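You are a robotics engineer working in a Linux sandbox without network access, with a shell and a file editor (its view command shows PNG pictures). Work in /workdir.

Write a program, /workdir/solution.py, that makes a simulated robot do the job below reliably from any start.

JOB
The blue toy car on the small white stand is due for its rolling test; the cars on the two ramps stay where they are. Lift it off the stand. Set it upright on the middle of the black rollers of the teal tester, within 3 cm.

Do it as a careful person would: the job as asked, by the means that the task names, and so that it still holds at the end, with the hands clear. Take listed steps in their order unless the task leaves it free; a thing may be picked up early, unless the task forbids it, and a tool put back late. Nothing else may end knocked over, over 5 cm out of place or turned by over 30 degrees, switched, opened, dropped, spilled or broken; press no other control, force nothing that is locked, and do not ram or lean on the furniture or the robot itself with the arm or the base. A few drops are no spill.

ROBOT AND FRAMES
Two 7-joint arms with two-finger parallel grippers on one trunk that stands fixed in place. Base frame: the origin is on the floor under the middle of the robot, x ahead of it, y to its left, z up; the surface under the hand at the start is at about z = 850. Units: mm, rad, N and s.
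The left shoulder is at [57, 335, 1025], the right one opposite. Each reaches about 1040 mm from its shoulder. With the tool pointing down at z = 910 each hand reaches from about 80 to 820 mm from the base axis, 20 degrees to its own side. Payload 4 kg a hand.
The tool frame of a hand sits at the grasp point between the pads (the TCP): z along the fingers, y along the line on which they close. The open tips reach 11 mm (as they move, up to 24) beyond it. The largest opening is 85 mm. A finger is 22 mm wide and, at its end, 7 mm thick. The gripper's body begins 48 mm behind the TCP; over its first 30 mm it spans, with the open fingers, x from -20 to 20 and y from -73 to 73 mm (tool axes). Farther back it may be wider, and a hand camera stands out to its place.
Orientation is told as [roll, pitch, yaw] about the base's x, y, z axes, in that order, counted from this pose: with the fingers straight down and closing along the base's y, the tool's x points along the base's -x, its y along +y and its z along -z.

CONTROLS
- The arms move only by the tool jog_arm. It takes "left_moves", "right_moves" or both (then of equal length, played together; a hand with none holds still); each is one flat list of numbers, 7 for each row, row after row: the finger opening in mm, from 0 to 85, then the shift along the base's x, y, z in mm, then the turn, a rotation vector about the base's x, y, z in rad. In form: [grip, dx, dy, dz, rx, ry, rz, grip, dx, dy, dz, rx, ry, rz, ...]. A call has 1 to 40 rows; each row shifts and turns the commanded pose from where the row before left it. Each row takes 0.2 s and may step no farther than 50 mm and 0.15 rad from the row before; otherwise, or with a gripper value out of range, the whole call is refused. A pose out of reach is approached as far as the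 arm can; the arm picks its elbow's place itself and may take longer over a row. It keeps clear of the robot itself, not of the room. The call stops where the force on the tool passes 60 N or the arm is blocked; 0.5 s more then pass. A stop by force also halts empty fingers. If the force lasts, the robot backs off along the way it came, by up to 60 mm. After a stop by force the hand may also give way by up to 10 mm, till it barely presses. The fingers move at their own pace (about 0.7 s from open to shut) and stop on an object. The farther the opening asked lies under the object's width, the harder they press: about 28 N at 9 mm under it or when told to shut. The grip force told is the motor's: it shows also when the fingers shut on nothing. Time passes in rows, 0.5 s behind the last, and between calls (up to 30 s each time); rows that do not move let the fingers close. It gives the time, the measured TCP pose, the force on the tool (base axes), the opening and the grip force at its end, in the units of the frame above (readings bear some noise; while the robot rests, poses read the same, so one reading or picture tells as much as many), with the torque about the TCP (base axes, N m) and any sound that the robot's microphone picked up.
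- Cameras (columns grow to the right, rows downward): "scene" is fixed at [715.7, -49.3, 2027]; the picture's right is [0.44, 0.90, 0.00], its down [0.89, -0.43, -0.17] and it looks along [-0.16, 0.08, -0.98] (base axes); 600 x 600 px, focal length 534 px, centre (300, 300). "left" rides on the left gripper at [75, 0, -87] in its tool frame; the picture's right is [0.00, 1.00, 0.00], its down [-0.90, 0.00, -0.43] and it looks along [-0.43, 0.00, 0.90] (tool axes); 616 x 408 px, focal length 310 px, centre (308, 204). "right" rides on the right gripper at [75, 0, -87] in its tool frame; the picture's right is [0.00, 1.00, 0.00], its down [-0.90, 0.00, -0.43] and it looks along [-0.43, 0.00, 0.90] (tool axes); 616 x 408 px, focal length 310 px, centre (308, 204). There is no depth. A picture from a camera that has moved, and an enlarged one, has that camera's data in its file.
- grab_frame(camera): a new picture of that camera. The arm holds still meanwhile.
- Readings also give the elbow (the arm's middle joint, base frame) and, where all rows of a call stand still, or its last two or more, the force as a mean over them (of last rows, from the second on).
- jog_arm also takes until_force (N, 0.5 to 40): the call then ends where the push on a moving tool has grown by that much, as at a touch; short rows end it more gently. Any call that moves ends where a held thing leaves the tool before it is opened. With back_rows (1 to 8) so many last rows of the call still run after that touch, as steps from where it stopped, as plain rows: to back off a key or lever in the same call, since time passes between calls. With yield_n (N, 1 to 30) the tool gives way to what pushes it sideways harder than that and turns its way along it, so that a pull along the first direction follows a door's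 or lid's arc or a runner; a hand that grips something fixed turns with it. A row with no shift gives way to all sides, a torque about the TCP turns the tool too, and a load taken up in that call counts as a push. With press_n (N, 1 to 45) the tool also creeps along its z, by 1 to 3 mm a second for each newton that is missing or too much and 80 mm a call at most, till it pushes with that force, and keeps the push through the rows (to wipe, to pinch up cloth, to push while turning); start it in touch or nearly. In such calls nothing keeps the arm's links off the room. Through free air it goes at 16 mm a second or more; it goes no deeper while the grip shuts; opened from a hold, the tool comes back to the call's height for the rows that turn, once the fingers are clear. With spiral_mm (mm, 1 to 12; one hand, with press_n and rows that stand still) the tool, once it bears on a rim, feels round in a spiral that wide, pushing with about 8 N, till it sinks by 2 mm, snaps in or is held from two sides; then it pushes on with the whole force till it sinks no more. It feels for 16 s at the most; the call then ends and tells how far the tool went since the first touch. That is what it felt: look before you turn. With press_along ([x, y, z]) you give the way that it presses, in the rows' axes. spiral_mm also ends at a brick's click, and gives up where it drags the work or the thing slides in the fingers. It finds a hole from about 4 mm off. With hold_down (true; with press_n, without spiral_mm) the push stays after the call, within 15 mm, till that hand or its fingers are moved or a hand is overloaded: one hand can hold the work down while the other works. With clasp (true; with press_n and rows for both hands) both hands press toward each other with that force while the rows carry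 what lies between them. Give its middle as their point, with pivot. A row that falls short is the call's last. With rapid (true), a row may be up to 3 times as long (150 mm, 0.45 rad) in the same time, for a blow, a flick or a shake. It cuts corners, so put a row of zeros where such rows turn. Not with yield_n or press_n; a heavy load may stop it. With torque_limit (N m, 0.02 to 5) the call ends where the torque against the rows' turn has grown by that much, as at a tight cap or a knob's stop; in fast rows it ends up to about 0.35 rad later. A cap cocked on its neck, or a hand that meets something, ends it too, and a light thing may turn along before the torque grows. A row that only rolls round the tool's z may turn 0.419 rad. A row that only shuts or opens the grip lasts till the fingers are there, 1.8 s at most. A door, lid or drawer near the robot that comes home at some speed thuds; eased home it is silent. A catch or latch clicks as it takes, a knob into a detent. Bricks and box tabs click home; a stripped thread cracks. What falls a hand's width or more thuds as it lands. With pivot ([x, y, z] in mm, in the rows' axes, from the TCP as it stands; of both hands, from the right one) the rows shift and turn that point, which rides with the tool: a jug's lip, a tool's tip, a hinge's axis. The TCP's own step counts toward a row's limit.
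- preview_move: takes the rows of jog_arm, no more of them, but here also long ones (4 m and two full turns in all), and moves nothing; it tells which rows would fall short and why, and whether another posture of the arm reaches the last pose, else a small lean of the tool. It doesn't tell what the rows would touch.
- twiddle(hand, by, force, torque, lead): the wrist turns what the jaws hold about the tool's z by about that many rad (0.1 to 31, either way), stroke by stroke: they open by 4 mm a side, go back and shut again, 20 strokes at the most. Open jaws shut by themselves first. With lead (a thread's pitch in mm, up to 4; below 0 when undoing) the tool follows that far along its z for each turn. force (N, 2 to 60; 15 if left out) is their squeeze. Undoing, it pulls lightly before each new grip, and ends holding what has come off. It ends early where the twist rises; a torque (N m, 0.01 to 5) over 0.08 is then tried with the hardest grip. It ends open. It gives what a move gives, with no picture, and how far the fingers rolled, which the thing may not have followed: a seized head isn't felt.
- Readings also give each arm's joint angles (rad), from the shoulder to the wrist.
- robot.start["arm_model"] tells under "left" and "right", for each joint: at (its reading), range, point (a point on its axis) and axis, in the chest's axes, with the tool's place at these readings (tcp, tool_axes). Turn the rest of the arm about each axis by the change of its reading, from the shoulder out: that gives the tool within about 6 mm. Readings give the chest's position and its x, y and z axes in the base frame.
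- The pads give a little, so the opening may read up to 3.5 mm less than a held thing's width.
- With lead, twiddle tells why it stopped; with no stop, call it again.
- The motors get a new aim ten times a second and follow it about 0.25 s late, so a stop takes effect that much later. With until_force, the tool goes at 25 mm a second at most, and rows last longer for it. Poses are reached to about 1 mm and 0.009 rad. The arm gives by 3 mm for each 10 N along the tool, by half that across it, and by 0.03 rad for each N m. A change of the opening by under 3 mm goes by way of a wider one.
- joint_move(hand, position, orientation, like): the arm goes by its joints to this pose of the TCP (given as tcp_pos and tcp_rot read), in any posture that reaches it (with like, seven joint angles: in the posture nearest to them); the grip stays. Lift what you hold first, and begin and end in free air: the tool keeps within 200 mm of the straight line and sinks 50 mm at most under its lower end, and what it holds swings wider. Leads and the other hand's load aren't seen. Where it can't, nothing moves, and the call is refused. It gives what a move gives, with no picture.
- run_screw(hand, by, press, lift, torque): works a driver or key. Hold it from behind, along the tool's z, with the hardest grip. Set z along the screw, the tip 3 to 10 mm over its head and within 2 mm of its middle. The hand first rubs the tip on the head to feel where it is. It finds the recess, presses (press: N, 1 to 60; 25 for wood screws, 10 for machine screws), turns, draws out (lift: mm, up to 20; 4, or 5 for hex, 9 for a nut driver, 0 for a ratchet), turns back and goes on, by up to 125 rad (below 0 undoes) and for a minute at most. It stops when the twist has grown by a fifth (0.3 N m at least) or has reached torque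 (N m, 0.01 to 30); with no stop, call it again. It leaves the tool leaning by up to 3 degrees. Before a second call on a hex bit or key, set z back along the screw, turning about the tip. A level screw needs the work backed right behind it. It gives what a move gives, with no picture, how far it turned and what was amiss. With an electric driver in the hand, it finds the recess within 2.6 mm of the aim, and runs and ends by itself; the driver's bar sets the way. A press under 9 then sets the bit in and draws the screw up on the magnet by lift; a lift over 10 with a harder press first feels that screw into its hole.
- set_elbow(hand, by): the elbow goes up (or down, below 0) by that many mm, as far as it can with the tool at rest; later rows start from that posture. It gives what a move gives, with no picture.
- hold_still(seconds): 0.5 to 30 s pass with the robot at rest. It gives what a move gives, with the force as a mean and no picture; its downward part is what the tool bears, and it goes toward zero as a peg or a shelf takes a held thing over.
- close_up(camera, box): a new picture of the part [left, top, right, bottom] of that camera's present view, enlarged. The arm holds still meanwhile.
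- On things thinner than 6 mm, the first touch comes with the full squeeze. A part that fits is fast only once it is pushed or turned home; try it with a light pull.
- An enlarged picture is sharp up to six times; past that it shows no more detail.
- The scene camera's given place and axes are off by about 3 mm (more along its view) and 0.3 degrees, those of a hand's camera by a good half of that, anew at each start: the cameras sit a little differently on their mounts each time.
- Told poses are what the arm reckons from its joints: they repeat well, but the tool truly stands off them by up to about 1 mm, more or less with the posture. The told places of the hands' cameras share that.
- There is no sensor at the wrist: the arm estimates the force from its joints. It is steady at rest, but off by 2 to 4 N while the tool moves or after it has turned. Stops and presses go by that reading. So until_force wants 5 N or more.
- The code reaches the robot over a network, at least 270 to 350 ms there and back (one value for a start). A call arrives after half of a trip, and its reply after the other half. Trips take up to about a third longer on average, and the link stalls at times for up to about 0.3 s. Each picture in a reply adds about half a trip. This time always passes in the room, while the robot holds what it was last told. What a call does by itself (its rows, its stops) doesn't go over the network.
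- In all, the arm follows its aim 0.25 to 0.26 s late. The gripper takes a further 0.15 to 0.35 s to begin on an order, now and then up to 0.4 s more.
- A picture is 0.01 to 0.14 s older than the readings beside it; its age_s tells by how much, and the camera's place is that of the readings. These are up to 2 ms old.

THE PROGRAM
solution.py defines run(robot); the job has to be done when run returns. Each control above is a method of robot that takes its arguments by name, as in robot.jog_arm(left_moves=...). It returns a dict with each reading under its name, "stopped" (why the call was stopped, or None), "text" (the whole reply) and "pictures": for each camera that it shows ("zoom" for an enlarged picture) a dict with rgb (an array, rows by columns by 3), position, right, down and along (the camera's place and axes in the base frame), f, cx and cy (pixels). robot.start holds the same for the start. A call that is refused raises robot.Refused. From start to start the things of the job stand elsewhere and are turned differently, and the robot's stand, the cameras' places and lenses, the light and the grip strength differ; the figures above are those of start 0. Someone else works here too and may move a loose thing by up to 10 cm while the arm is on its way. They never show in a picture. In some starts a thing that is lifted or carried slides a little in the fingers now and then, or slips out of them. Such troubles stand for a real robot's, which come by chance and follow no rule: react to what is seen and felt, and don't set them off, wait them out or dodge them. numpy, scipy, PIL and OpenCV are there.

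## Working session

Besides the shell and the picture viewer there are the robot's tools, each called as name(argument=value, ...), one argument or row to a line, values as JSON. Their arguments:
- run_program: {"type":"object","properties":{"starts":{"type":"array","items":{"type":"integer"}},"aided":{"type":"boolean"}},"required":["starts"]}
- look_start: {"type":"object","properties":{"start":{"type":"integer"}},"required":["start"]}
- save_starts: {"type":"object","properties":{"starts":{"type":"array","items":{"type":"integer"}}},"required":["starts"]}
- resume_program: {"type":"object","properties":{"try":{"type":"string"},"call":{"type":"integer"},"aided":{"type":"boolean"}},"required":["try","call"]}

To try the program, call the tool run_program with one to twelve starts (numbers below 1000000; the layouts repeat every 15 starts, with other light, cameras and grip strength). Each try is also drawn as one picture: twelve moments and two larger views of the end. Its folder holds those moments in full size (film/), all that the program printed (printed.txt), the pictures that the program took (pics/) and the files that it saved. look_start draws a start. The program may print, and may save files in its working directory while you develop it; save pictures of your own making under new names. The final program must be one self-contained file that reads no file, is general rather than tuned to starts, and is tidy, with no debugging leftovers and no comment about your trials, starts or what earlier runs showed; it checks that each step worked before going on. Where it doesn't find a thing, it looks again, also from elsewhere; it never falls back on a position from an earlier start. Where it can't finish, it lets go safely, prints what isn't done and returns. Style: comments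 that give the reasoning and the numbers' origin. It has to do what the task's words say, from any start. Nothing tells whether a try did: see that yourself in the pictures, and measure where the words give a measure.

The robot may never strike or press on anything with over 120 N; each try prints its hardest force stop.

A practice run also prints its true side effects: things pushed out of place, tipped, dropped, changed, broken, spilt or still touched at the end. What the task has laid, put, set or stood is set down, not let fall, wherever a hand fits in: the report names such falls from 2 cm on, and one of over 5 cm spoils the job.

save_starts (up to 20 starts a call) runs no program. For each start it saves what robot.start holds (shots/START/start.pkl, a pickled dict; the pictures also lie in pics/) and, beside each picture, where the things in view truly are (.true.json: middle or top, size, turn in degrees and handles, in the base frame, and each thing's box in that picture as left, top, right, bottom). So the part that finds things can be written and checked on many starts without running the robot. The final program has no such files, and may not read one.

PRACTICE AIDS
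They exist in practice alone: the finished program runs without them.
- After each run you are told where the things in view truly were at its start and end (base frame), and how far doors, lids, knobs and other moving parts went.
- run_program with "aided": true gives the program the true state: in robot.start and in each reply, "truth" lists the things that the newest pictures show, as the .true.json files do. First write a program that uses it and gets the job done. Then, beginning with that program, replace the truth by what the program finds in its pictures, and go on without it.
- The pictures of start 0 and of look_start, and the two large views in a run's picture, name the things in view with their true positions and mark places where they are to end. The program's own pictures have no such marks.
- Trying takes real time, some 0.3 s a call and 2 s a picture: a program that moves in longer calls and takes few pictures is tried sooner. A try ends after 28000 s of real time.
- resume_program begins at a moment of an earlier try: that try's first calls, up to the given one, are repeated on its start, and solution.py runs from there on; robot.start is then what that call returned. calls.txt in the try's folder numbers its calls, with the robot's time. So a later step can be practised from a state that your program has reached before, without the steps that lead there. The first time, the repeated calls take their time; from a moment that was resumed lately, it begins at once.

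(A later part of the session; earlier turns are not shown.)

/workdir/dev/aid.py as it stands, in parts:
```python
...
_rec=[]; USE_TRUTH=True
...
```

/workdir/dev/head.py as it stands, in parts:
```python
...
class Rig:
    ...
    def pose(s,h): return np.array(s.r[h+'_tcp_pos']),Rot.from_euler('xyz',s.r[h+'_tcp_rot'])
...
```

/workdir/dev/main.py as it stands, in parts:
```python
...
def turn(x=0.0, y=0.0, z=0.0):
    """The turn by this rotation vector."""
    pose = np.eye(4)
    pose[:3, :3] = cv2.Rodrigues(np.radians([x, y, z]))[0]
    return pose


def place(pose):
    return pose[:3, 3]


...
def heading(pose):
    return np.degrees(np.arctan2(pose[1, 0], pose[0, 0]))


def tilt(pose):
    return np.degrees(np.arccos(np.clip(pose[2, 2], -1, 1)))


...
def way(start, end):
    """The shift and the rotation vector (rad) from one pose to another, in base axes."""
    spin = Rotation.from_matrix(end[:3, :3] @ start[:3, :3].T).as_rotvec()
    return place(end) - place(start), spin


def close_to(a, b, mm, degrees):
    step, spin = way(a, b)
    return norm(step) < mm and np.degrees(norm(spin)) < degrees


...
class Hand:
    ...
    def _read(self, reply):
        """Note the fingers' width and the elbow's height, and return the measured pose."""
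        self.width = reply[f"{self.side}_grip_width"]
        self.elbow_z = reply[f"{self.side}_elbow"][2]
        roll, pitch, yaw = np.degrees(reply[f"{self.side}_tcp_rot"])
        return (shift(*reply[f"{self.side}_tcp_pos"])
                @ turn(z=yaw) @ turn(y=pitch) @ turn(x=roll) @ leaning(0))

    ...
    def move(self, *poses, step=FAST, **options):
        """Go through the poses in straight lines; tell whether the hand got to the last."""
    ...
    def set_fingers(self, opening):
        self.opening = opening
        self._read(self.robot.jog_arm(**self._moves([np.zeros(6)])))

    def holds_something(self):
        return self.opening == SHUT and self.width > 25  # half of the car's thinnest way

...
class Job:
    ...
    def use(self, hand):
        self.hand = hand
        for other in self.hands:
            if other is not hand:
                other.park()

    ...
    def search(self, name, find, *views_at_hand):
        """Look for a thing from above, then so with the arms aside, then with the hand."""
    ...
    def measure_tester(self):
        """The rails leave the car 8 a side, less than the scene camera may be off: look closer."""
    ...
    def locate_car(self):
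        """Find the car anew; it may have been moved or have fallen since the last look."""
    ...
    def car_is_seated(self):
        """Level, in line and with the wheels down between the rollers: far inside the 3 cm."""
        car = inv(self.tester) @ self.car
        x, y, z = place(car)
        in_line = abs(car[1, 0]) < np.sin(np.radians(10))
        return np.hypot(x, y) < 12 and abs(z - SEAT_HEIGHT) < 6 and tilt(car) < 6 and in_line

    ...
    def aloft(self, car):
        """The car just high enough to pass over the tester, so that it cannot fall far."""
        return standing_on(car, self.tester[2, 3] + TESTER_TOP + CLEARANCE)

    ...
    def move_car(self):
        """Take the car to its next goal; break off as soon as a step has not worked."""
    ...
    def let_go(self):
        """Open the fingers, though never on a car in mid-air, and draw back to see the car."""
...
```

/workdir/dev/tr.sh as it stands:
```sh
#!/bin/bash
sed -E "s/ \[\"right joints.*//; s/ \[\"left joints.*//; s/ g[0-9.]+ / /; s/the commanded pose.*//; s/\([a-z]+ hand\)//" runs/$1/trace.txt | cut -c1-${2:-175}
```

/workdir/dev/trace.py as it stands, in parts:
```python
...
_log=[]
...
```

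run_program(
  starts=[48,49,50,51,52,53],
)

```text
start 48: the program ran to its end; ended at 37 s after 21 calls; force stops 0; side effects: none; picture: runs/019_start48/film.png
truly, at the start (base frame, mm): toy car middle [637.0, 142.0, 915.0], turned -35.0 degrees; tester rollers top [835.0, -165.0, 899.0], turned -90.0 degrees; front right wheel middle [579.0, 123.0, 897.0], turned to 0.0 degrees (shut 0.0, open 360.0); direction switch middle [666.0, -315.0, 1039.0], slid to -5.0 (shut -5.0, open 5.0); car roof middle [647.0, 156.0, 941.0], turned -35.0 degrees; roof screw middle [651.0, 162.0, 942.0], turned -35.0 degrees; rear right wheel middle [636.0, 205.0, 897.0], turned to 0.0 degrees (shut 0.0, open 360.0); spare screw middle [580.0, -288.0, 859.0], turned -55.0 degrees; front left wheel middle [639.0, 81.0, 897.0], turned to 0.0 degrees (shut 0.0, open 360.0); parts tray middle [582.0, -300.0, 862.0], turned -92.0 degrees; spare screw middle [580.0, -306.0, 858.0], turned -130.0 degrees; cordless screwdriver middle [685.0, -315.0, 975.0], turned -90.0 degrees; spare screw middle [594.0, -288.0, 858.0], turned 15.0 degrees; car roof middle [610.0, -66.0, 853.0], turned -80.0 degrees; stop button middle [669.0, -195.0, 887.0], slid to -0.0 (shut 0.0, open 3.0); start button middle [669.0, -135.0, 887.0], slid to -0.0 (shut 0.0, open 3.0)
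truly, at the end (base frame, mm): toy car middle [835.0, -167.0, 934.0], turned -90.0 degrees; bonnet screw middle [802.0, -167.0, 942.0], turned -90.0 degrees; car roof middle [852.0, -167.0, 961.0], turned -90.0 degrees; roof screw middle [859.0, -167.0, 961.0], turned -90.0 degrees; front right wheel middle [786.0, -130.0, 916.0], turned to 4.8 degrees (shut 0.0, open 360.0); front left wheel middle [786.0, -204.0, 916.0], turned to 4.6 degrees (shut 0.0, open 360.0); direction switch middle [666.0, -315.0, 1039.0], slid to -5.0 (shut -5.0, open 5.0); first test roller middle [772.0, -165.0, 894.0], turned to -0.0 degrees (shut 0.0, open 360.0); second test roller middle [799.0, -165.0, 894.0], turned to 0.0 degrees (shut 0.0, open 360.0); cordless screwdriver middle [685.0, -315.0, 975.0], turned -90.0 degrees; stop button middle [669.0, -195.0, 887.0], slid to -0.0 (shut 0.0, open 3.0); start button middle [669.0, -135.0, 887.0], slid to -0.0 (shut 0.0, open 3.0); rear right wheel middle [886.0, -130.0, 916.0], turned to 3.3 degrees (shut 0.0, open 360.0); third test roller middle [872.0, -165.0, 894.0], turned to -0.0 degrees (shut 0.0, open 360.0); fourth test roller middle [899.0, -165.0, 894.0], turned to 0.0 degrees (shut 0.0, open 360.0); car roof middle [610.0, -66.0, 853.0], turned -80.0 degrees
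truly, parts that move: front right wheel turns from 0 (shut) to 360 (open) degrees: 0 at the start, 0 to 4.8 on the way, 4.8 at the end; direction switch slides from -5 (shut) to 5 (open) mm: -5 at the start, -5 to -5 on the way, -5 at the end; rear right wheel turns from 0 (shut) to 360 (open) degrees: 0 at the start, -1.1 to 3.3 on the way, 3.3 at the end; front left wheel turns from 0 (shut) to 360 (open) degrees: 0 at the start, 0 to 4.6 on the way, 4.6 at the end; stop button slides from 0 (shut) to 3 (open) mm: -0 at the start, -0 to -0 on the way, -0 at the end; start button slides from 0 (shut) to 3 (open) mm: -0 at the start, -0 to -0 on the way, -0 at the end; first test roller turns from 0 (shut) to 360 (open) degrees: 0 at the start, 0 to 0 on the way, -0 at the end; second test roller turns from 0 (shut) to 360 (open) degrees: 0 at the start, 0 to 0 on the way, 0 at the end
Done: the car stands on the rollers, 3 mm from their middle.

start 49: the program ran to its end; ended at 37 s after 20 calls; force stops 0; side effects: none; picture: runs/019_start49/film.png
truly, at the start (base frame, mm): toy car middle [637.0, 192.0, 915.0], turned -35.0 degrees; tester rollers top [835.0, -115.0, 899.0], turned -90.0 degrees; front right wheel middle [579.0, 173.0, 897.0], turned to 0.0 degrees (shut 0.0, open 360.0); bonnet screw middle [618.0, 165.0, 923.0], turned -35.0 degrees; car roof middle [647.0, 206.0, 941.0], turned -35.0 degrees; roof screw middle [651.0, 212.0, 942.0], turned -35.0 degrees; rear right wheel middle [636.0, 255.0, 897.0], turned to 0.0 degrees (shut 0.0, open 360.0); car roof middle [451.0, 15.0, 853.0], turned -80.0 degrees; front left wheel middle [639.0, 131.0, 897.0], turned to 0.0 degrees (shut 0.0, open 360.0); direction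 switch middle [666.0, -265.0, 1039.0], slid to -5.0 (shut -5.0, open 5.0); rear left wheel middle [696.0, 213.0, 897.0], turned to 0.0 degrees (shut 0.0, open 360.0); spare screw middle [570.0, -226.0, 858.0], turned 10.0 degrees; spare screw middle [580.0, -238.0, 859.0], turned -55.0 degrees; spare screw middle [589.0, -225.0, 858.0], turned -70.0 degrees; parts tray middle [582.0, -250.0, 862.0], turned -92.0 degrees; spare screw middle [580.0, -256.0, 858.0], turned -130.0 degrees
truly, at the end (base frame, mm): toy car middle [835.0, -116.0, 934.0], turned -90.0 degrees; bonnet screw middle [802.0, -116.0, 942.0], turned -90.0 degrees; car roof middle [852.0, -116.0, 961.0], turned -90.0 degrees; roof screw middle [859.0, -116.0, 961.0], turned -90.0 degrees; front left wheel middle [786.0, -152.0, 916.0], turned to 8.5 degrees (shut 0.0, open 360.0); front right wheel middle [786.0, -79.0, 916.0], turned to 7.3 degrees (shut 0.0, open 360.0); direction switch middle [666.0, -265.0, 1039.0], slid to -5.0 (shut -5.0, open 5.0); first test roller middle [772.0, -115.0, 894.0], turned to -0.0 degrees (shut 0.0, open 360.0); second test roller middle [799.0, -115.0, 894.0], turned to 0.0 degrees (shut 0.0, open 360.0); cordless screwdriver middle [685.0, -265.0, 975.0], turned -90.0 degrees; stop button middle [669.0, -145.0, 887.0], slid to -0.0 (shut 0.0, open 3.0); start button middle [669.0, -85.0, 887.0], slid to -0.0 (shut 0.0, open 3.0); rear right wheel middle [886.0, -79.0, 916.0], turned to 5.6 degrees (shut 0.0, open 360.0); third test roller middle [872.0, -115.0, 894.0], turned to -0.0 degrees (shut 0.0, open 360.0); fourth test roller middle [899.0, -115.0, 894.0], turned to 0.0 degrees (shut 0.0, open 360.0); parts tray middle [582.0, -250.0, 862.0],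 turned -92.0 degrees
truly, parts that move: front right wheel turns from 0 (shut) to 360 (open) degrees: 0 at the start, 0 to 7.3 on the way, 7.3 at the end; rear right wheel turns from 0 (shut) to 360 (open) degrees: 0 at the start, -0.5 to 5.6 on the way, 5.6 at the end; front left wheel turns from 0 (shut) to 360 (open) degrees: 0 at the start, 0 to 8.5 on the way, 8.5 at the end; direction switch slides from -5 (shut) to 5 (open) mm: -5 at the start, -5 to -5 on the way, -5 at the end; rear left wheel turns from 0 (shut) to 360 (open) degrees: 0 at the start, 0 to 8.3 on the way, 8.3 at the end; start button slides from 0 (shut) to 3 (open) mm: -0 at the start, -0 to -0 on the way, -0 at the end; stop button slides from 0 (shut) to 3 (open) mm: -0 at the start, -0 to -0 on the way, -0 at the end; first test roller turns from 0 (shut) to 360 (open) degrees: 0 at the start, 0 to 0 on the way, -0 at the end
Done: the car stands on the rollers, 4 mm from their middle.

start 50: the program ran to its end; ended at 36 s after 20 calls; force stops 0; side effects: none; picture: runs/019_start50/film.png
truly, at the start (base frame, mm): toy car middle [587.0, 142.0, 915.0], turned -35.0 degrees; tester rollers top [785.0, -165.0, 899.0], turned -90.0 degrees; front right wheel middle [529.0, 123.0, 897.0], turned to 0.0 degrees (shut 0.0, open 360.0); bonnet screw middle [568.0, 115.0, 923.0], turned -35.0 degrees; car roof middle [597.0, 156.0, 941.0], turned -35.0 degrees; roof screw middle [601.0, 162.0, 942.0], turned -35.0 degrees; direction switch middle [615.0, -315.0, 1039.0], slid to -5.0 (shut -5.0, open 5.0); front left wheel middle [589.0, 81.0, 897.0], turned to 0.0 degrees (shut 0.0, open 360.0); rear right wheel middle [586.0, 205.0, 897.0], turned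 to 0.0 degrees (shut 0.0, open 360.0); car roof middle [528.0, -36.0, 853.0], turned -80.0 degrees; spare screw middle [520.0, -276.0, 858.0], turned 10.0 degrees; cordless screwdriver middle [635.0, -315.0, 975.0], turned -90.0 degrees; spare screw middle [530.0, -288.0, 859.0], turned -55.0 degrees; spare screw middle [539.0, -275.0, 858.0], turned -70.0 degrees; parts tray middle [532.0, -300.0, 862.0], turned -92.0 degrees; spare screw middle [530.0, -306.0, 858.0], turned -130.0 degrees
truly, at the end (base frame, mm): toy car middle [785.0, -165.0, 934.0], turned -90.0 degrees; bonnet screw middle [752.0, -165.0, 942.0], turned -90.0 degrees; car roof middle [802.0, -165.0, 961.0], turned -90.0 degrees; roof screw middle [809.0, -165.0, 961.0], turned -90.0 degrees; front right wheel middle [736.0, -129.0, 916.0], turned to 3.7 degrees (shut 0.0, open 360.0); front left wheel middle [736.0, -202.0, 916.0], turned to 2.0 degrees (shut 0.0, open 360.0); first test roller middle [722.0, -165.0, 894.0], turned to -0.0 degrees (shut 0.0, open 360.0); second test roller middle [749.0, -165.0, 894.0], turned to 0.0 degrees (shut 0.0, open 360.0); cordless screwdriver middle [635.0, -315.0, 975.0], turned -90.0 degrees; start button middle [619.0, -135.0, 887.0], slid to -0.0 (shut 0.0, open 3.0); stop button middle [619.0, -195.0, 887.0], slid to -0.0 (shut 0.0, open 3.0); rear right wheel middle [836.0, -129.0, 916.0], turned to 3.3 degrees (shut 0.0, open 360.0); third test roller middle [822.0, -165.0, 894.0], turned to -0.0 degrees (shut 0.0, open 360.0); fourth test roller middle [849.0, -165.0, 894.0], turned to 0.0 degrees (shut 0.0, open 360.0); spare screw middle [544.0, -288.0, 858.0], turned 15.0 degrees; spare screw middle [530.0, -288.0, 859.0], turned -55.0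 degrees
truly, parts that move: front right wheel turns from 0 (shut) to 360 (open) degrees: 0 at the start, 0 to 3.7 on the way, 3.7 at the end; direction switch slides from -5 (shut) to 5 (open) mm: -5 at the start, -5 to -5 on the way, -5 at the end; front left wheel turns from 0 (shut) to 360 (open) degrees: 0 at the start, -1.6 to 2 on the way, 2 at the end; rear right wheel turns from 0 (shut) to 360 (open) degrees: 0 at the start, -0.2 to 3.3 on the way, 3.3 at the end; stop button slides from 0 (shut) to 3 (open) mm: -0 at the start, -0 to -0 on the way, -0 at the end; start button slides from 0 (shut) to 3 (open) mm: -0 at the start, -0 to -0 on the way, -0 at the end; first test roller turns from 0 (shut) to 360 (open) degrees: 0 at the start, 0 to 0 on the way, -0 at the end; second test roller turns from 0 (shut) to 360 (open) degrees: 0 at the start, 0 to 0 on the way, 0 at the end
Done: the car stands on the rollers, 3 mm from their middle.

start 51: the program ran to its end; ended at 64 s after 36 calls; force stops 0; side effects: none; picture: runs/019_start51/film.png
truly, at the start (base frame, mm): toy car middle [587.0, 142.0, 915.0], turned -35.0 degrees; tester rollers top [785.0, -165.0, 899.0], turned -90.0 degrees; car roof middle [597.0, 156.0, 941.0], turned -35.0 degrees; roof screw middle [601.0, 162.0, 942.0], turned -35.0 degrees; bonnet screw middle [568.0, 115.0, 923.0], turned -35.0 degrees; front right wheel middle [529.0, 123.0, 897.0], turned to 0.0 degrees (shut 0.0, open 360.0); direction switch middle [616.0, -315.0, 1039.0], slid to -5.0 (shut -5.0, open 5.0); rear right wheel middle [586.0, 205.0, 897.0], turned to 0.0 degrees (shut 0.0, open 360.0); front left wheel middle [589.0, 81.0, 897.0], turned to 0.0 degrees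 (shut 0.0, open 360.0); cordless screwdriver middle [635.0, -315.0, 975.0], turned -90.0 degrees; spare screw middle [520.0, -276.0, 858.0], turned 10.0 degrees; spare screw middle [530.0, -288.0, 859.0], turned -55.0 degrees; spare screw middle [539.0, -275.0, 858.0], turned -70.0 degrees; rear left wheel middle [646.0, 163.0, 897.0], turned to 0.0 degrees (shut 0.0, open 360.0); parts tray middle [532.0, -300.0, 862.0], turned -92.0 degrees; spare screw middle [530.0, -306.0, 858.0], turned -130.0 degrees
truly, at the end (base frame, mm): toy car middle [785.0, -164.0, 934.0], turned -90.0 degrees; tester rollers top [785.0, -165.0, 899.0], turned -90.0 degrees; bonnet screw middle [752.0, -164.0, 942.0], turned -90.0 degrees; car roof middle [803.0, -164.0, 961.0], turned -90.0 degrees; front left wheel middle [736.0, -201.0, 916.0], turned to -332.5 degrees (shut 0.0, open 360.0); front right wheel middle [736.0, -127.0, 916.0], turned to -201.3 degrees (shut 0.0, open 360.0); direction switch middle [616.0, -315.0, 1039.0], slid to -5.0 (shut -5.0, open 5.0); roof screw middle [809.0, -164.0, 961.0], turned -90.0 degrees; first test roller middle [722.0, -165.0, 894.0], turned to 0.1 degrees (shut 0.0, open 360.0); cordless screwdriver middle [635.0, -315.0, 975.0], turned -90.0 degrees; second test roller middle [749.0, -165.0, 894.0], turned to -0.0 degrees (shut 0.0, open 360.0); start button middle [619.0, -135.0, 887.0], slid to -0.0 (shut 0.0, open 3.0); stop button middle [619.0, -195.0, 887.0], slid to -0.0 (shut 0.0, open 3.0); rear right wheel middle [836.0, -127.0, 916.0], turned to -263.6 degrees (shut 0.0, open 360.0); third test roller middle [822.0, -165.0, 894.0], turned to 0.1 degrees (shut 0.0, open 360.0); fourth test roller middle [849.0, -165.0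, 894.0], turned to -0.3 degrees (shut 0.0, open 360.0)
truly, parts that move: front right wheel turns from 0 (shut) to 360 (open) degrees: 0 at the start, -202.3 to 0 on the way, -201.3 at the end; direction switch slides from -5 (shut) to 5 (open) mm: -5 at the start, -5 to -5 on the way, -5 at the end; rear right wheel turns from 0 (shut) to 360 (open) degrees: 0 at the start, -263.6 to 0 on the way, -263.6 at the end; front left wheel turns from 0 (shut) to 360 (open) degrees: 0 at the start, -333.5 to 0 on the way, -332.5 at the end; rear left wheel turns from 0 (shut) to 360 (open) degrees: 0 at the start, -624.4 to 0.1 on the way, -623.8 at the end; stop button slides from 0 (shut) to 3 (open) mm: -0 at the start, -0 to -0 on the way, -0 at the end; start button slides from 0 (shut) to 3 (open) mm: -0 at the start, -0 to -0 on the way, -0 at the end; first test roller turns from 0 (shut) to 360 (open) degrees: 0 at the start, 0 to 0.1 on the way, 0.1 at the end
The car is not on the rollers yet; going on from where it is now.
Done: the car stands on the rollers, 2 mm from their middle.

start 52: the program ran to its end; ended at 34 s after 19 calls; force stops 0; side effects: none; picture: runs/019_start52/film.png
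truly, at the start (base frame, mm): toy car middle [637.0, 192.0, 915.0], turned -35.0 degrees; tester rollers top [835.0, -115.0, 899.0], turned -90.0 degrees; front left wheel middle [423.0, 725.0, 878.0], turned to 0.1 degrees (shut 0.0, open 360.0); bonnet screw middle [435.0, 762.0, 907.0], turned -90.0 degrees; car roof middle [482.0, 761.0, 933.0], turned -90.0 degrees; toy car middle [469.0, 761.0, 904.0], turned -90.0 degrees; rear left wheel middle [522.0, 724.0, 894.0], turned to 0.1 degrees (shut 0.0, open 360.0); direction switch middle [665.0, -265.0, 1039.0], slid to -5.0 (shut -5.0, open 5.0); front left wheel middle [395.0, 863.0, 878.0], turned to 0.1 degrees (shut 0.0, open 360.0); front left wheel middle [585.0, 725.0, 905.0], turned to 0.3 degrees (shut 0.0, open 360.0); spare screw middle [580.0, -238.0, 859.0], turned -55.0 degrees; spare screw middle [589.0, -225.0, 858.0], turned -70.0 degrees; car roof middle [610.0, -67.0, 853.0], turned -80.0 degrees; parts tray middle [582.0, -250.0, 862.0], turned -92.0 degrees; spare screw middle [580.0, -256.0, 858.0], turned -130.0 degrees; bonnet screw middle [597.0, 761.0, 933.0], turned -90.0 degrees
truly, at the end (base frame, mm): toy car middle [835.0, -116.0, 934.0], turned -90.0 degrees; bonnet screw middle [802.0, -116.0, 942.0], turned -90.0 degrees; car roof middle [852.0, -116.0, 961.0], turned -90.0 degrees; roof screw middle [859.0, -116.0, 961.0], turned -90.0 degrees; front right wheel middle [786.0, -79.0, 916.0], turned to 11.5 degrees (shut 0.0, open 360.0); front left wheel middle [786.0, -152.0, 916.0], turned to 11.2 degrees (shut 0.0, open 360.0); direction switch middle [665.0, -265.0, 1039.0], slid to -5.0 (shut -5.0, open 5.0); first test roller middle [772.0, -115.0, 894.0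], turned to -0.0 degrees (shut 0.0, open 360.0); second test roller middle [799.0, -115.0, 894.0], turned to 0.0 degrees (shut 0.0, open 360.0); cordless screwdriver middle [685.0, -265.0, 975.0], turned -90.0 degrees; start button middle [669.0, -85.0, 887.0], slid to -0.0 (shut 0.0, open 3.0); stop button middle [669.0, -145.0, 887.0], slid to -0.0 (shut 0.0, open 3.0); rear right wheel middle [886.0, -79.0, 916.0], turned to 9.2 degrees (shut 0.0, open 360.0); third test roller middle [872.0, -115.0, 894.0], turned to -0.0 degrees (shut 0.0, open 360.0); fourth test roller middle [899.0, -115.0, 894.0], turned to 0.0 degrees (shut 0.0, open 360.0); car roof middle [610.0, -67.0, 853.0], turned -80.0 degrees
truly, parts that move: front left wheel turns from 0 (shut) to 360 (open) degrees: 0.1 at the start, 0.1 to 0.1 on the way, 0.1 at the end; rear left wheel turns from 0 (shut) to 360 (open) degrees: 0.1 at the start, 0.1 to 0.1 on the way, 0.1 at the end; direction switch slides from -5 (shut) to 5 (open) mm: -5 at the start, -5 to -5 on the way, -5 at the end; front left wheel turns from 0 (shut) to 360 (open) degrees: 0.1 at the start, 0.1 to 0.1 on the way, 0.1 at the end; front left wheel turns from 0 (shut) to 360 (open) degrees: 0.3 at the start, 0.3 to 0.3 on the way, 0.3 at the end; start button slides from 0 (shut) to 3 (open) mm: -0 at the start, -0 to -0 on the way, -0 at the end; stop button slides from 0 (shut) to 3 (open) mm: -0 at the start, -0 to -0 on the way, -0 at the end; first test roller turns from 0 (shut) to 360 (open) degrees: 0 at the start, 0 to 0 on the way, -0 at the end
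Done: the car stands on the rollers, 3 mm from their middle.

start 53: the program ran to its end; ended at 37 s after 20 calls; force stops 0; side effects: none; picture: runs/019_start53/film.png
truly, at the start (base frame, mm): toy car middle [637.0, 92.0, 915.0], turned -35.0 degrees; tester rollers top [835.0, -215.0, 899.0], turned -90.0 degrees; front right wheel middle [579.0, 73.0, 897.0], turned to 0.0 degrees (shut 0.0, open 360.0); car roof middle [647.0, 106.0, 941.0], turned -35.0 degrees; roof screw middle [651.0, 112.0, 942.0], turned -35.0 degrees; bonnet screw middle [618.0, 65.0, 923.0], turned -35.0 degrees; rear right wheel middle [636.0, 155.0, 897.0], turned to 0.0 degrees (shut 0.0, open 360.0); direction switch middle [665.0, -365.0, 1039.0], slid to -5.0 (shut -5.0, open 5.0); car roof middle [675.0, -86.0, 853.0], turned -80.0 degrees
truly, at the end (base frame, mm): toy car middle [835.0, -217.0, 934.0], turned -90.0 degrees; bonnet screw middle [802.0, -217.0, 942.0], turned -90.0 degrees; car roof middle [853.0, -217.0, 961.0], turned -90.0 degrees; roof screw middle [859.0, -217.0, 961.0], turned -90.0 degrees; front left wheel middle [786.0, -254.0, 916.0], turned to 9.6 degrees (shut 0.0, open 360.0); front right wheel middle [786.0, -180.0, 916.0], turned to 9.4 degrees (shut 0.0, open 360.0); first test roller middle [772.0, -215.0, 894.0], turned to -0.0 degrees (shut 0.0, open 360.0); second test roller middle [799.0, -215.0, 894.0], turned to 0.0 degrees (shut 0.0, open 360.0); cordless screwdriver middle [685.0, -365.0, 975.0], turned -90.0 degrees; stop button middle [669.0, -245.0, 887.0], slid to -0.0 (shut 0.0, open 3.0); start button middle [669.0, -185.0, 887.0], slid to -0.0 (shut 0.0, open 3.0); rear right wheel middle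 [886.0, -181.0, 916.0], turned to 8.5 degrees (shut 0.0, open 360.0); third test roller middle [872.0, -215.0, 894.0], turned to -0.0 degrees (shut 0.0, open 360.0); fourth test roller middle [899.0, -215.0, 894.0], turned to 0.0 degrees (shut 0.0, open 360.0); car roof middle [675.0, -86.0, 853.0], turned -80.0 degrees; parts tray middle [582.0, -350.0, 862.0], turned -92.0 degrees
truly, parts that move: front right wheel turns from 0 (shut) to 360 (open) degrees: 0 at the start, 0 to 9.4 on the way, 9.4 at the end; rear right wheel turns from 0 (shut) to 360 (open) degrees: 0 at the start, 0 to 8.5 on the way, 8.5 at the end; direction switch slides from -5 (shut) to 5 (open) mm: -5 at the start, -5 to -5 on the way, -5 at the end; stop button slides from 0 (shut) to 3 (open) mm: -0 at the start, -0 to -0 on the way, -0 at the end; start button slides from 0 (shut) to 3 (open) mm: -0 at the start, -0 to -0 on the way, -0 at the end; first test roller turns from 0 (shut) to 360 (open) degrees: 0 at the start, 0 to 0 on the way, -0 at the end; second test roller turns from 0 (shut) to 360 (open) degrees: 0 at the start, 0 to 0 on the way, 0 at the end; third test roller turns from 0 (shut) to 360 (open) degrees: 0 at the start, 0 to 0 on the way, -0 at the end
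Done: the car stands on the rollers, 3 mm from their middle.
```

```bash
cd /workdir && dev/tr.sh 019_start51 150 | grep "locate\|PLAN\|stopped" | sed -n 4,8p; cat > dev/stage3.py <<'E'

# ---- development: let the car fall at points of its way, to practise picking it up again
USE_TRUTH=False; RANGE=(.08,.88); DROPS=7
def _true(self):
    for r in _rec[::-1][:3]:
        if r['T'] is not None: return r['T']
def _do(self):
    self.tester = self.search("the tester", find_tester, self.first_view)
    self.car = self.search("the car on the stand", find_car, self.first_view)
    self.use(self.hands[0]); self.measure_tester()
    rng=np.random.default_rng(int(self.robot.start['pictures']['scene']['rgb'].sum()))
    carry=Job.carry
    def state():
        T=_true(self); q=inv(self.tester)@self.car
        e='?' if T is None else '' if close_to(T,self.car,7,4) else f" ERR{norm(way(T,self.car)[0]):.0f}/{np.degrees(norm(way(T,self.car)[1])):.0f}"
        return ('ok' if self.car_is_seated() else f"{','.join(str(int(v)) for v in place(q))} h{heading(q):.0f} t{tilt(q):.0f}")+e
    for f in rng.uniform(*RANGE,DROPS):
        def drop(self,grip,goal):
            h=self.hand; a=self.aloft(self.stand); b=self.aloft(goal)
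            if abs(heading(b))>90: a=a@turn(z=180)
            a=a@grip.pose; b=b@grip.pose
            h.move(self.aloft(self.car)@grip.pose,a)
            if h.holds_something():
                leg=np.concatenate(way(a,b))/17; k=int(round(f*17)); rows=[]
                for i in range(k+5): rows+=[85 if k<=i<k+2 else 0,*(leg*(i<17))]
                r=self.robot.jog_arm(**{h.side+'_moves':[float(v) for v in rows]}); h.pose=h._read(r); h.set_fingers(0)
            self.car=h.pose@self.held
            return False
        _log.append(f'DROP {f}'); Job.carry=drop; self.move_car(); Job.carry=carry; w=self.hand.width; self.let_go(); self.locate_car(); line=[state()]
        try:
            for n in range(7):
                if self.car_is_seated(): break
                self.move_car(); self.let_go(); self.locate_car(); line.append(state())
        finally: print(f"{f:.2f} w{w:.0f}",' > '.join(line))
        if not self.car_is_seated(): return
Job.do=_do
E
cat dev/main.py dev/aid.py dev/stage3.py dev/trace.py > solution.py; python -c "import solution"
```

```text
  locate_held_car:  [587.8, 141.3, 970.0] h55.2 t0.3 held [-3.5  0.1 -4.5]
15 26.3 r [667.3, 15.3, 964.6] [-0.003, -0.529, 0.571] F[2.3, 0.0, -0.5] w0.0 e1289 q[-0.0, 0.9, -1.1, 1.3, 1.1, 0.9, 2.5] ['stopped in row 9 : the he
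  locate_car:  [745.4, 217.7, 886.6] h57.6 t0.0
  PLAN right w81 z[ 0.64  0.   -0.77] x[0.77 0.   0.64] legs4 goal [786.2, -165.8, 934.0] h-0.0 t0.1
  locate_car:  [747.6, 219.0, 886.2] h58.1 t0.1
```

run_program(
  starts=[44,45,46,47],
  aided=true,
)

```text
start 44: the program ran to its end; ended at 299 s after 164 calls; force stops 0; side effects: car tipped; picture: runs/020_start44/film.png
truly, at the start (base frame, mm): toy car middle [637.0, 142.0, 915.0], turned -35.0 degrees; tester rollers top [835.0, -165.0, 899.0], turned -90.0 degrees; direction switch middle [665.0, -315.0, 1039.0], slid to -5.0 (shut -5.0, open 5.0); car roof middle [548.0, -36.0, 853.0], turned -80.0 degrees; spare screw middle [570.0, -276.0, 858.0], turned 10.0 degrees; start button middle [669.0, -135.0, 887.0], slid to -0.0 (shut 0.0, open 3.0); cordless screwdriver middle [685.0, -315.0, 975.0], turned -90.0 degrees; spare screw middle [589.0, -275.0, 858.0], turned -70.0 degrees; spare screw middle [580.0, -288.0, 859.0], turned -55.0 degrees; stop button middle [669.0, -195.0, 887.0], slid to -0.0 (shut 0.0, open 3.0); parts tray middle [582.0, -300.0, 862.0], turned -92.0 degrees; spare screw middle [594.0, -288.0, 858.0], turned 15.0 degrees; spare screw middle [580.0, -306.0, 858.0], turned -130.0 degrees; front right wheel middle [579.0, 123.0, 897.0], turned to 0.0 degrees (shut 0.0, open 360.0); bonnet screw middle [618.0, 115.0, 923.0], turned -35.0 degrees; front left wheel middle [639.0, 81.0, 897.0], turned to 0.0 degrees (shut 0.0, open 360.0)
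truly, at the end (base frame, mm): toy car middle [883.0, 156.0, 880.0], turned 154.0 degrees; tester rollers top [835.0, -165.0, 899.0], turned -90.0 degrees; front left wheel middle [827.0, 125.0, 878.0], turned to 284.0 degrees (shut 0.0, open 360.0); rear left wheel middle [868.0, 208.0, 916.0], turned to -14.9 degrees (shut 0.0, open 360.0); front right wheel middle [893.0, 93.0, 878.0], turned to 52.6 degrees (shut 0.0, open 360.0); rear right wheel middle [934.0, 175.0, 916.0], turned to -231.1 degrees (shut 0.0, open 360.0); car roof middle [895.0, 179.0, 861.0], turned 154.0 degrees; start button middle [669.0, -135.0, 887.0], slid to -0.0 (shut 0.0, open 3.0); first test roller middle [772.0, -165.0, 894.0], turned to 0.0 degrees (shut 0.0, open 360.0); second test roller middle [799.0, -165.0, 894.0], turned to -0.0 degrees (shut 0.0, open 360.0); car roof middle [548.0, -36.0, 853.0], turned -80.0 degrees; third test roller middle [872.0, -165.0, 894.0], turned to -0.1 degrees (shut 0.0, open 360.0); stop button middle [669.0, -195.0, 887.0], slid to -0.0 (shut 0.0, open 3.0); fourth test roller middle [899.0, -165.0, 894.0], turned to 0.0 degrees (shut 0.0, open 360.0); direction switch middle [665.0, -315.0, 1039.0], slid to -5.0 (shut -5.0, open 5.0); cordless screwdriver middle [685.0, -315.0, 975.0], turned -90.0 degrees
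truly, parts that move: direction switch slides from -5 (shut) to 5 (open) mm: -5 at the start, -5 to -5 on the way, -5 at the end; start button slides from 0 (shut) to 3 (open) mm: -0 at the start, -0 to -0 on the way, -0 at the end; stop button slides from 0 (shut) to 3 (open) mm: -0 at the start, -0 to -0 on the way, -0 at the end; front right wheel turns from 0 (shut) to 360 (open) degrees: 0 at the start, -3.6 to 65 on the way, 52.6 at the end; front left wheel turns from 0 (shut) to 360 (open) degrees: 0 at the start, 0 to 295.5 on the way, 284 at the end; first test roller turns from 0 (shut) to 360 (open) degrees: 0 at the start, -0.1 to 0.1 on the way, 0 at the end; second test roller turns from 0 (shut) to 360 (open) degrees: 0 at the start, -0.1 to 0.1 on the way, -0 at the end; third test roller turns from 0 (shut) to 360 (open) degrees: 0 at the start, -0.1 to 0 on the way, -0.1 at the end
0.16 w4 -213,307,23 h42 t19 ERR5/14 > ok
0.27 w0 -119,198,-14 h39 t0 > ok
0.57 w0 -83,116,3 h16 t33 ERR2/4 > ok
0.67 w0 -87,218,-16 h12 t158 > -87,218,-16 h12 t158 > -107,222,-16 h4 t158 > 45,319,-16 h64 t158
Not done: the car is not set on the rollers (neither hand finds a way to grip and move the car).

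start 45: the program ran to its end; ended at 269 s after 142 calls; force stops 0; side effects: car tipped; car was dropped, not set down; toy car was let fall 5 cm into its place; picture: runs/020_start45/film.png
truly, at the start (base frame, mm): toy car middle [637.0, 92.0, 915.0], turned -35.0 degrees; tester rollers top [835.0, -215.0, 899.0], turned -90.0 degrees; front right wheel middle [579.0, 73.0, 897.0], turned to 0.0 degrees (shut 0.0, open 360.0); car roof middle [647.0, 106.0, 941.0], turned -35.0 degrees; bonnet screw middle [618.0, 65.0, 923.0], turned -35.0 degrees; roof screw middle [651.0, 112.0, 942.0], turned -35.0 degrees; rear right wheel middle [636.0, 155.0, 897.0], turned to 0.0 degrees (shut 0.0, open 360.0); front left wheel middle [639.0, 31.0, 897.0], turned to 0.0 degrees (shut 0.0, open 360.0); rear left wheel middle [696.0, 113.0, 897.0], turned to 0.0 degrees (shut 0.0, open 360.0); car roof middle [521.0, -85.0, 853.0], turned -80.0 degrees; direction switch middle [666.0, -365.0, 1039.0], slid to -5.0 (shut -5.0, open 5.0)
truly, at the end (base frame, mm): toy car middle [691.0, 1.0, 888.0], turned 170.0 degrees; tester rollers top [835.0, -215.0, 899.0], turned -90.0 degrees; front left wheel middle [683.0, -47.0, 929.0], turned to 164.8 degrees (shut 0.0, open 360.0); rear left wheel middle [700.0, 52.0, 929.0], turned to -735.9 degrees (shut 0.0, open 360.0); car roof middle [671.0, 23.0, 876.0], turned 170.0 degrees; car roof middle [521.0, -85.0, 853.0], turned -80.0 degrees; start button middle [669.0, -185.0, 887.0], slid to -0.0 (shut 0.0, open 3.0); front right wheel middle [714.0, -53.0, 863.0], turned to -143.4 degrees (shut 0.0, open 360.0); rear right wheel middle [732.0, 46.0, 863.0], turned to -1016.1 degrees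 (shut 0.0, open 360.0); stop button middle [669.0, -245.0, 887.0], slid to -0.0 (shut 0.0, open 3.0); first test roller middle [772.0, -215.0, 894.0], turned to -0.0 degrees (shut 0.0, open 360.0); second test roller middle [799.0, -215.0, 894.0], turned to -0.0 degrees (shut 0.0, open 360.0); cordless screwdriver middle [685.0, -365.0, 975.0], turned -90.0 degrees; third test roller middle [872.0, -215.0, 894.0], turned to -0.0 degrees (shut 0.0, open 360.0); parts tray middle [582.0, -350.0, 862.0], turned -92.0 degrees; fourth test roller middle [899.0, -215.0, 894.0], turned to -0.0 degrees (shut 0.0, open 360.0)
truly, parts that move: front right wheel turns from 0 (shut) to 360 (open) degrees: 0 at the start, -302.2 to 104.2 on the way, -143.4 at the end; rear right wheel turns from 0 (shut) to 360 (open) degrees: 0 at the start, -1053 to 0 on the way, -1016.1 at the end; front left wheel turns from 0 (shut) to 360 (open) degrees: 0 at the start, -125.8 to 307.4 on the way, 164.8 at the end; rear left wheel turns from 0 (shut) to 360 (open) degrees: 0 at the start, -735.9 to 19.4 on the way, -735.9 at the end; direction switch slides from -5 (shut) to 5 (open) mm: -5 at the start, -5 to -5 on the way, -5 at the end; start button slides from 0 (shut) to 3 (open) mm: -0 at the start, -0 to -0 on the way, -0 at the end; stop button slides from 0 (shut) to 3 (open) mm: -0 at the start, -0 to -0 on the way, -0 at the end; first test roller turns from 0 (shut) to 360 (open) degrees: 0 at the start, -0.1 to 0 on the way, -0 at the end
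0.52 w0 -13,246,-17 h-37 t158 ERR7/17 > -9,241,-17 h-34 t158 ERR12/16 > -9,241,-17 h-34 t158 ERR12/16 > -108,200,-11 h176 t116 ERR4/180 > -107,201,-11 h-3 t116 > -135,212,-14 h44 t2 > ok
0.53 w0 43,164,-12 h9 t0 > ok
0.28 w0 -143,218,-11 h79 t116
Not done: the car is not set on the rollers (neither hand finds a way to grip and move the car).

start 46: the program ran to its end; ended at 293 s after 166 calls; force stops 0; side effects: car tipped; car was dropped, not set down; picture: runs/020_start46/film.png
truly, at the start (base frame, mm): toy car middle [587.0, 192.0, 915.0], turned -35.0 degrees; tester rollers top [785.0, -115.0, 899.0], turned -90.0 degrees; car roof middle [597.0, 206.0, 941.0], turned -35.0 degrees; front right wheel middle [529.0, 173.0, 897.0], turned to 0.0 degrees (shut 0.0, open 360.0); bonnet screw middle [568.0, 165.0, 923.0], turned -35.0 degrees; roof screw middle [601.0, 212.0, 942.0], turned -35.0 degrees; rear right wheel middle [586.0, 255.0, 897.0], turned to 0.0 degrees (shut 0.0, open 360.0); front left wheel middle [589.0, 131.0, 897.0], turned to 0.0 degrees (shut 0.0, open 360.0); direction switch middle [615.0, -265.0, 1039.0], slid to -5.0 (shut -5.0, open 5.0); rear left wheel middle [646.0, 213.0, 897.0], turned to 0.0 degrees (shut 0.0, open 360.0); cordless screwdriver middle [635.0, -265.0, 975.0], turned -90.0 degrees; car roof middle [560.0, -108.0, 853.0], turned -80.0 degrees; parts tray middle [532.0, -250.0, 862.0], turned -92.0 degrees; spare screw middle [530.0, -256.0, 858.0], turned -130.0 degrees; stop button middle [619.0, -145.0, 887.0], slid to -0.0 (shut 0.0, open 3.0); start button middle [619.0, -85.0, 887.0], slid to -0.0 (shut 0.0, open 3.0)
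truly, at the end (base frame, mm): toy car middle [713.0, -15.0, 892.0], turned 109.0 degrees; tester rollers top [785.0, -115.0, 899.0], turned -90.0 degrees; front right wheel middle [663.0, -21.0, 931.0], turned to 484.4 degrees (shut 0.0, open 360.0); start button middle [619.0, -85.0, 887.0], slid to -0.0 (shut 0.0, open 3.0); direction switch middle [615.0, -265.0, 1039.0], slid to -5.0 (shut -5.0, open 5.0); bonnet screw middle [685.0, -34.0, 890.0], turned 109.0 degrees; stop button middle [619.0, -145.0, 887.0], slid to -0.0 (shut 0.0, open 3.0); rear right wheel middle [758.0, 12.0, 931.0], turned to -753.3 degrees (shut 0.0, open 360.0); first test roller middle [722.0, -115.0, 894.0], turned to -0.4 degrees (shut 0.0, open 360.0); cordless screwdriver middle [635.0, -265.0, 975.0], turned -90.0 degrees; car roof middle [738.0, -34.0, 887.0], turned 109.0 degrees; second test roller middle [749.0, -115.0, 894.0], turned to -0.0 degrees (shut 0.0, open 360.0); front left wheel middle [659.0, -8.0, 859.0], turned to 10.8 degrees (shut 0.0, open 360.0); roof screw middle [745.0, -33.0, 887.0], turned 109.0 degrees; car roof middle [560.0, -108.0, 853.0], turned -80.0 degrees; rear left wheel middle [753.0, 25.0, 859.0], turned to -265.5 degrees (shut 0.0, open 360.0)
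truly, parts that move: front right wheel turns from 0 (shut) to 360 (open) degrees: 0 at the start, -96.1 to 484.4 on the way, 484.4 at the end; rear right wheel turns from 0 (shut) to 360 (open) degrees: 0 at the start, -753.3 to 0 on the way, -753.3 at the end; front left wheel turns from 0 (shut) to 360 (open) degrees: 0 at the start, -198.4 to 10.8 on the way, 10.8 at the end; direction switch slides from -5 (shut) to 5 (open) mm: -5 at the start, -5 to -5 on the way, -5 at the end; rear left wheel turns from 0 (shut) to 360 (open) degrees: 0 at the start, -277.8 to 0 on the way, -265.5 at the end; stop button slides from 0 (shut) to 3 (open) mm: -0 at the start, -0 to -0 on the way, -0 at the end; start button slides from 0 (shut) to 3 (open) mm: -0 at the start, -0 to -0 on the way, -0 at the end; first test roller turns from 0 (shut) to 360 (open) degrees: 0 at the start, -0.4 to 0 on the way, -0.4 at the end
0.44 w0 -68,157,-14 h25 t0 > ok
0.66 w57 -19,35,40 h1 t0 > ok
0.55 w0 -19,131,-14 h8 t0 > ok
0.78 w57 -23,33,40 h0 t2 > ok
0.38 w0 -101,158,-13 h51 t0 > ok
0.41 w0 -68,98,-7 h20 t90 ERR5/11
Not done: the car is not set on the rollers (neither hand finds a way to grip and move the car).

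start 47: the program ran to its end; ended at 100 s after 57 calls; force stops 0; side effects: car tipped; car was dropped, not set down; picture: runs/020_start47/film.png
truly, at the start (base frame, mm): toy car middle [587.0, 142.0, 915.0], turned -35.0 degrees; tester rollers top [785.0, -165.0, 899.0], turned -90.0 degrees; car roof middle [597.0, 156.0, 941.0], turned -35.0 degrees; bonnet screw middle [568.0, 115.0, 923.0], turned -35.0 degrees; roof screw middle [601.0, 162.0, 942.0], turned -35.0 degrees; front right wheel middle [529.0, 123.0, 897.0], turned to 0.0 degrees (shut 0.0, open 360.0); rear right wheel middle [586.0, 205.0, 897.0], turned to 0.0 degrees (shut 0.0, open 360.0); front left wheel middle [589.0, 81.0, 897.0], turned to 0.0 degrees (shut 0.0, open 360.0); rear left wheel middle [646.0, 163.0, 897.0], turned to 0.0 degrees (shut 0.0, open 360.0); car roof middle [473.0, -36.0, 853.0], turned -80.0 degrees; direction switch middle [615.0, -315.0, 1039.0], slid to -5.0 (shut -5.0, open 5.0); cordless screwdriver middle [635.0, -315.0, 975.0], turned -90.0 degrees; spare screw middle [530.0, -288.0, 859.0], turned -55.0 degrees; spare screw middle [539.0, -275.0, 858.0], turned -70.0 degrees; parts tray middle [532.0, -300.0, 862.0], turned -92.0 degrees; spare screw middle [530.0, -306.0, 858.0], turned -130.0 degrees
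truly, at the end (base frame, mm): toy car middle [612.0, 39.0, 880.0], turned 133.0 degrees; tester rollers top [785.0, -165.0, 899.0], turned -90.0 degrees; front left wheel middle [549.0, 30.0, 878.0], turned to 310.6 degrees (shut 0.0, open 360.0); front right wheel middle [599.0, -24.0, 878.0], turned to 52.7 degrees (shut 0.0, open 360.0); rear left wheel middle [617.0, 93.0, 916.0], turned to 56.4 degrees (shut 0.0, open 360.0); rear right wheel middle [666.0, 39.0, 916.0], turned to -65.7 degrees (shut 0.0, open 360.0); car roof middle [473.0, -36.0, 853.0], turned -80.0 degrees; bonnet screw middle [592.0, 20.0, 859.0], turned 133.0 degrees; start button middle [619.0, -135.0, 887.0], slid to -0.0 (shut 0.0, open 3.0); car roof middle [631.0, 57.0, 861.0], turned 133.0 degrees; roof screw middle [636.0, 61.0, 863.0], turned 133.0 degrees; stop button middle [619.0, -195.0, 887.0], slid to -0.0 (shut 0.0, open 3.0); first test roller middle [722.0, -165.0, 894.0], turned to -0.0 degrees (shut 0.0, open 360.0); second test roller middle [749.0, -165.0, 894.0], turned to 0.0 degrees (shut 0.0, open 360.0); cordless screwdriver middle [635.0, -315.0, 975.0], turned -90.0 degrees; parts tray middle [532.0, -300.0, 862.0], turned -92.0 degrees
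truly, parts that move: front right wheel turns from 0 (shut) to 360 (open) degrees: 0 at the start, 0 to 56.9 on the way, 52.7 at the end; rear right wheel turns from 0 (shut) to 360 (open) degrees: 0 at the start, -65.7 to 1 on the way, -65.7 at the end; front left wheel turns from 0 (shut) to 360 (open) degrees: 0 at the start, 0 to 310.6 on the way, 310.6 at the end; rear left wheel turns from 0 (shut) to 360 (open) degrees: 0 at the start, 0 to 66.3 on the way, 56.4 at the end; direction switch slides from -5 (shut) to 5 (open) mm: -5 at the start, -5 to -5 on the way, -5 at the end; stop button slides from 0 (shut) to 3 (open) mm: -0 at the start, -0 to -0 on the way, -0 at the end; start button slides from 0 (shut) to 3 (open) mm: -0 at the start, -0 to -0 on the way, -0 at the end; first test roller turns from 0 (shut) to 360 (open) degrees: 0 at the start, 0 to 0 on the way, -0 at the end
0.61 w0 -92,115,-12 h-1 t2 > ok
0.64 w0 -176,201,-16 h43 t158
Not done: the car is not set on the rollers (neither hand finds a way to grip and move the car).
```

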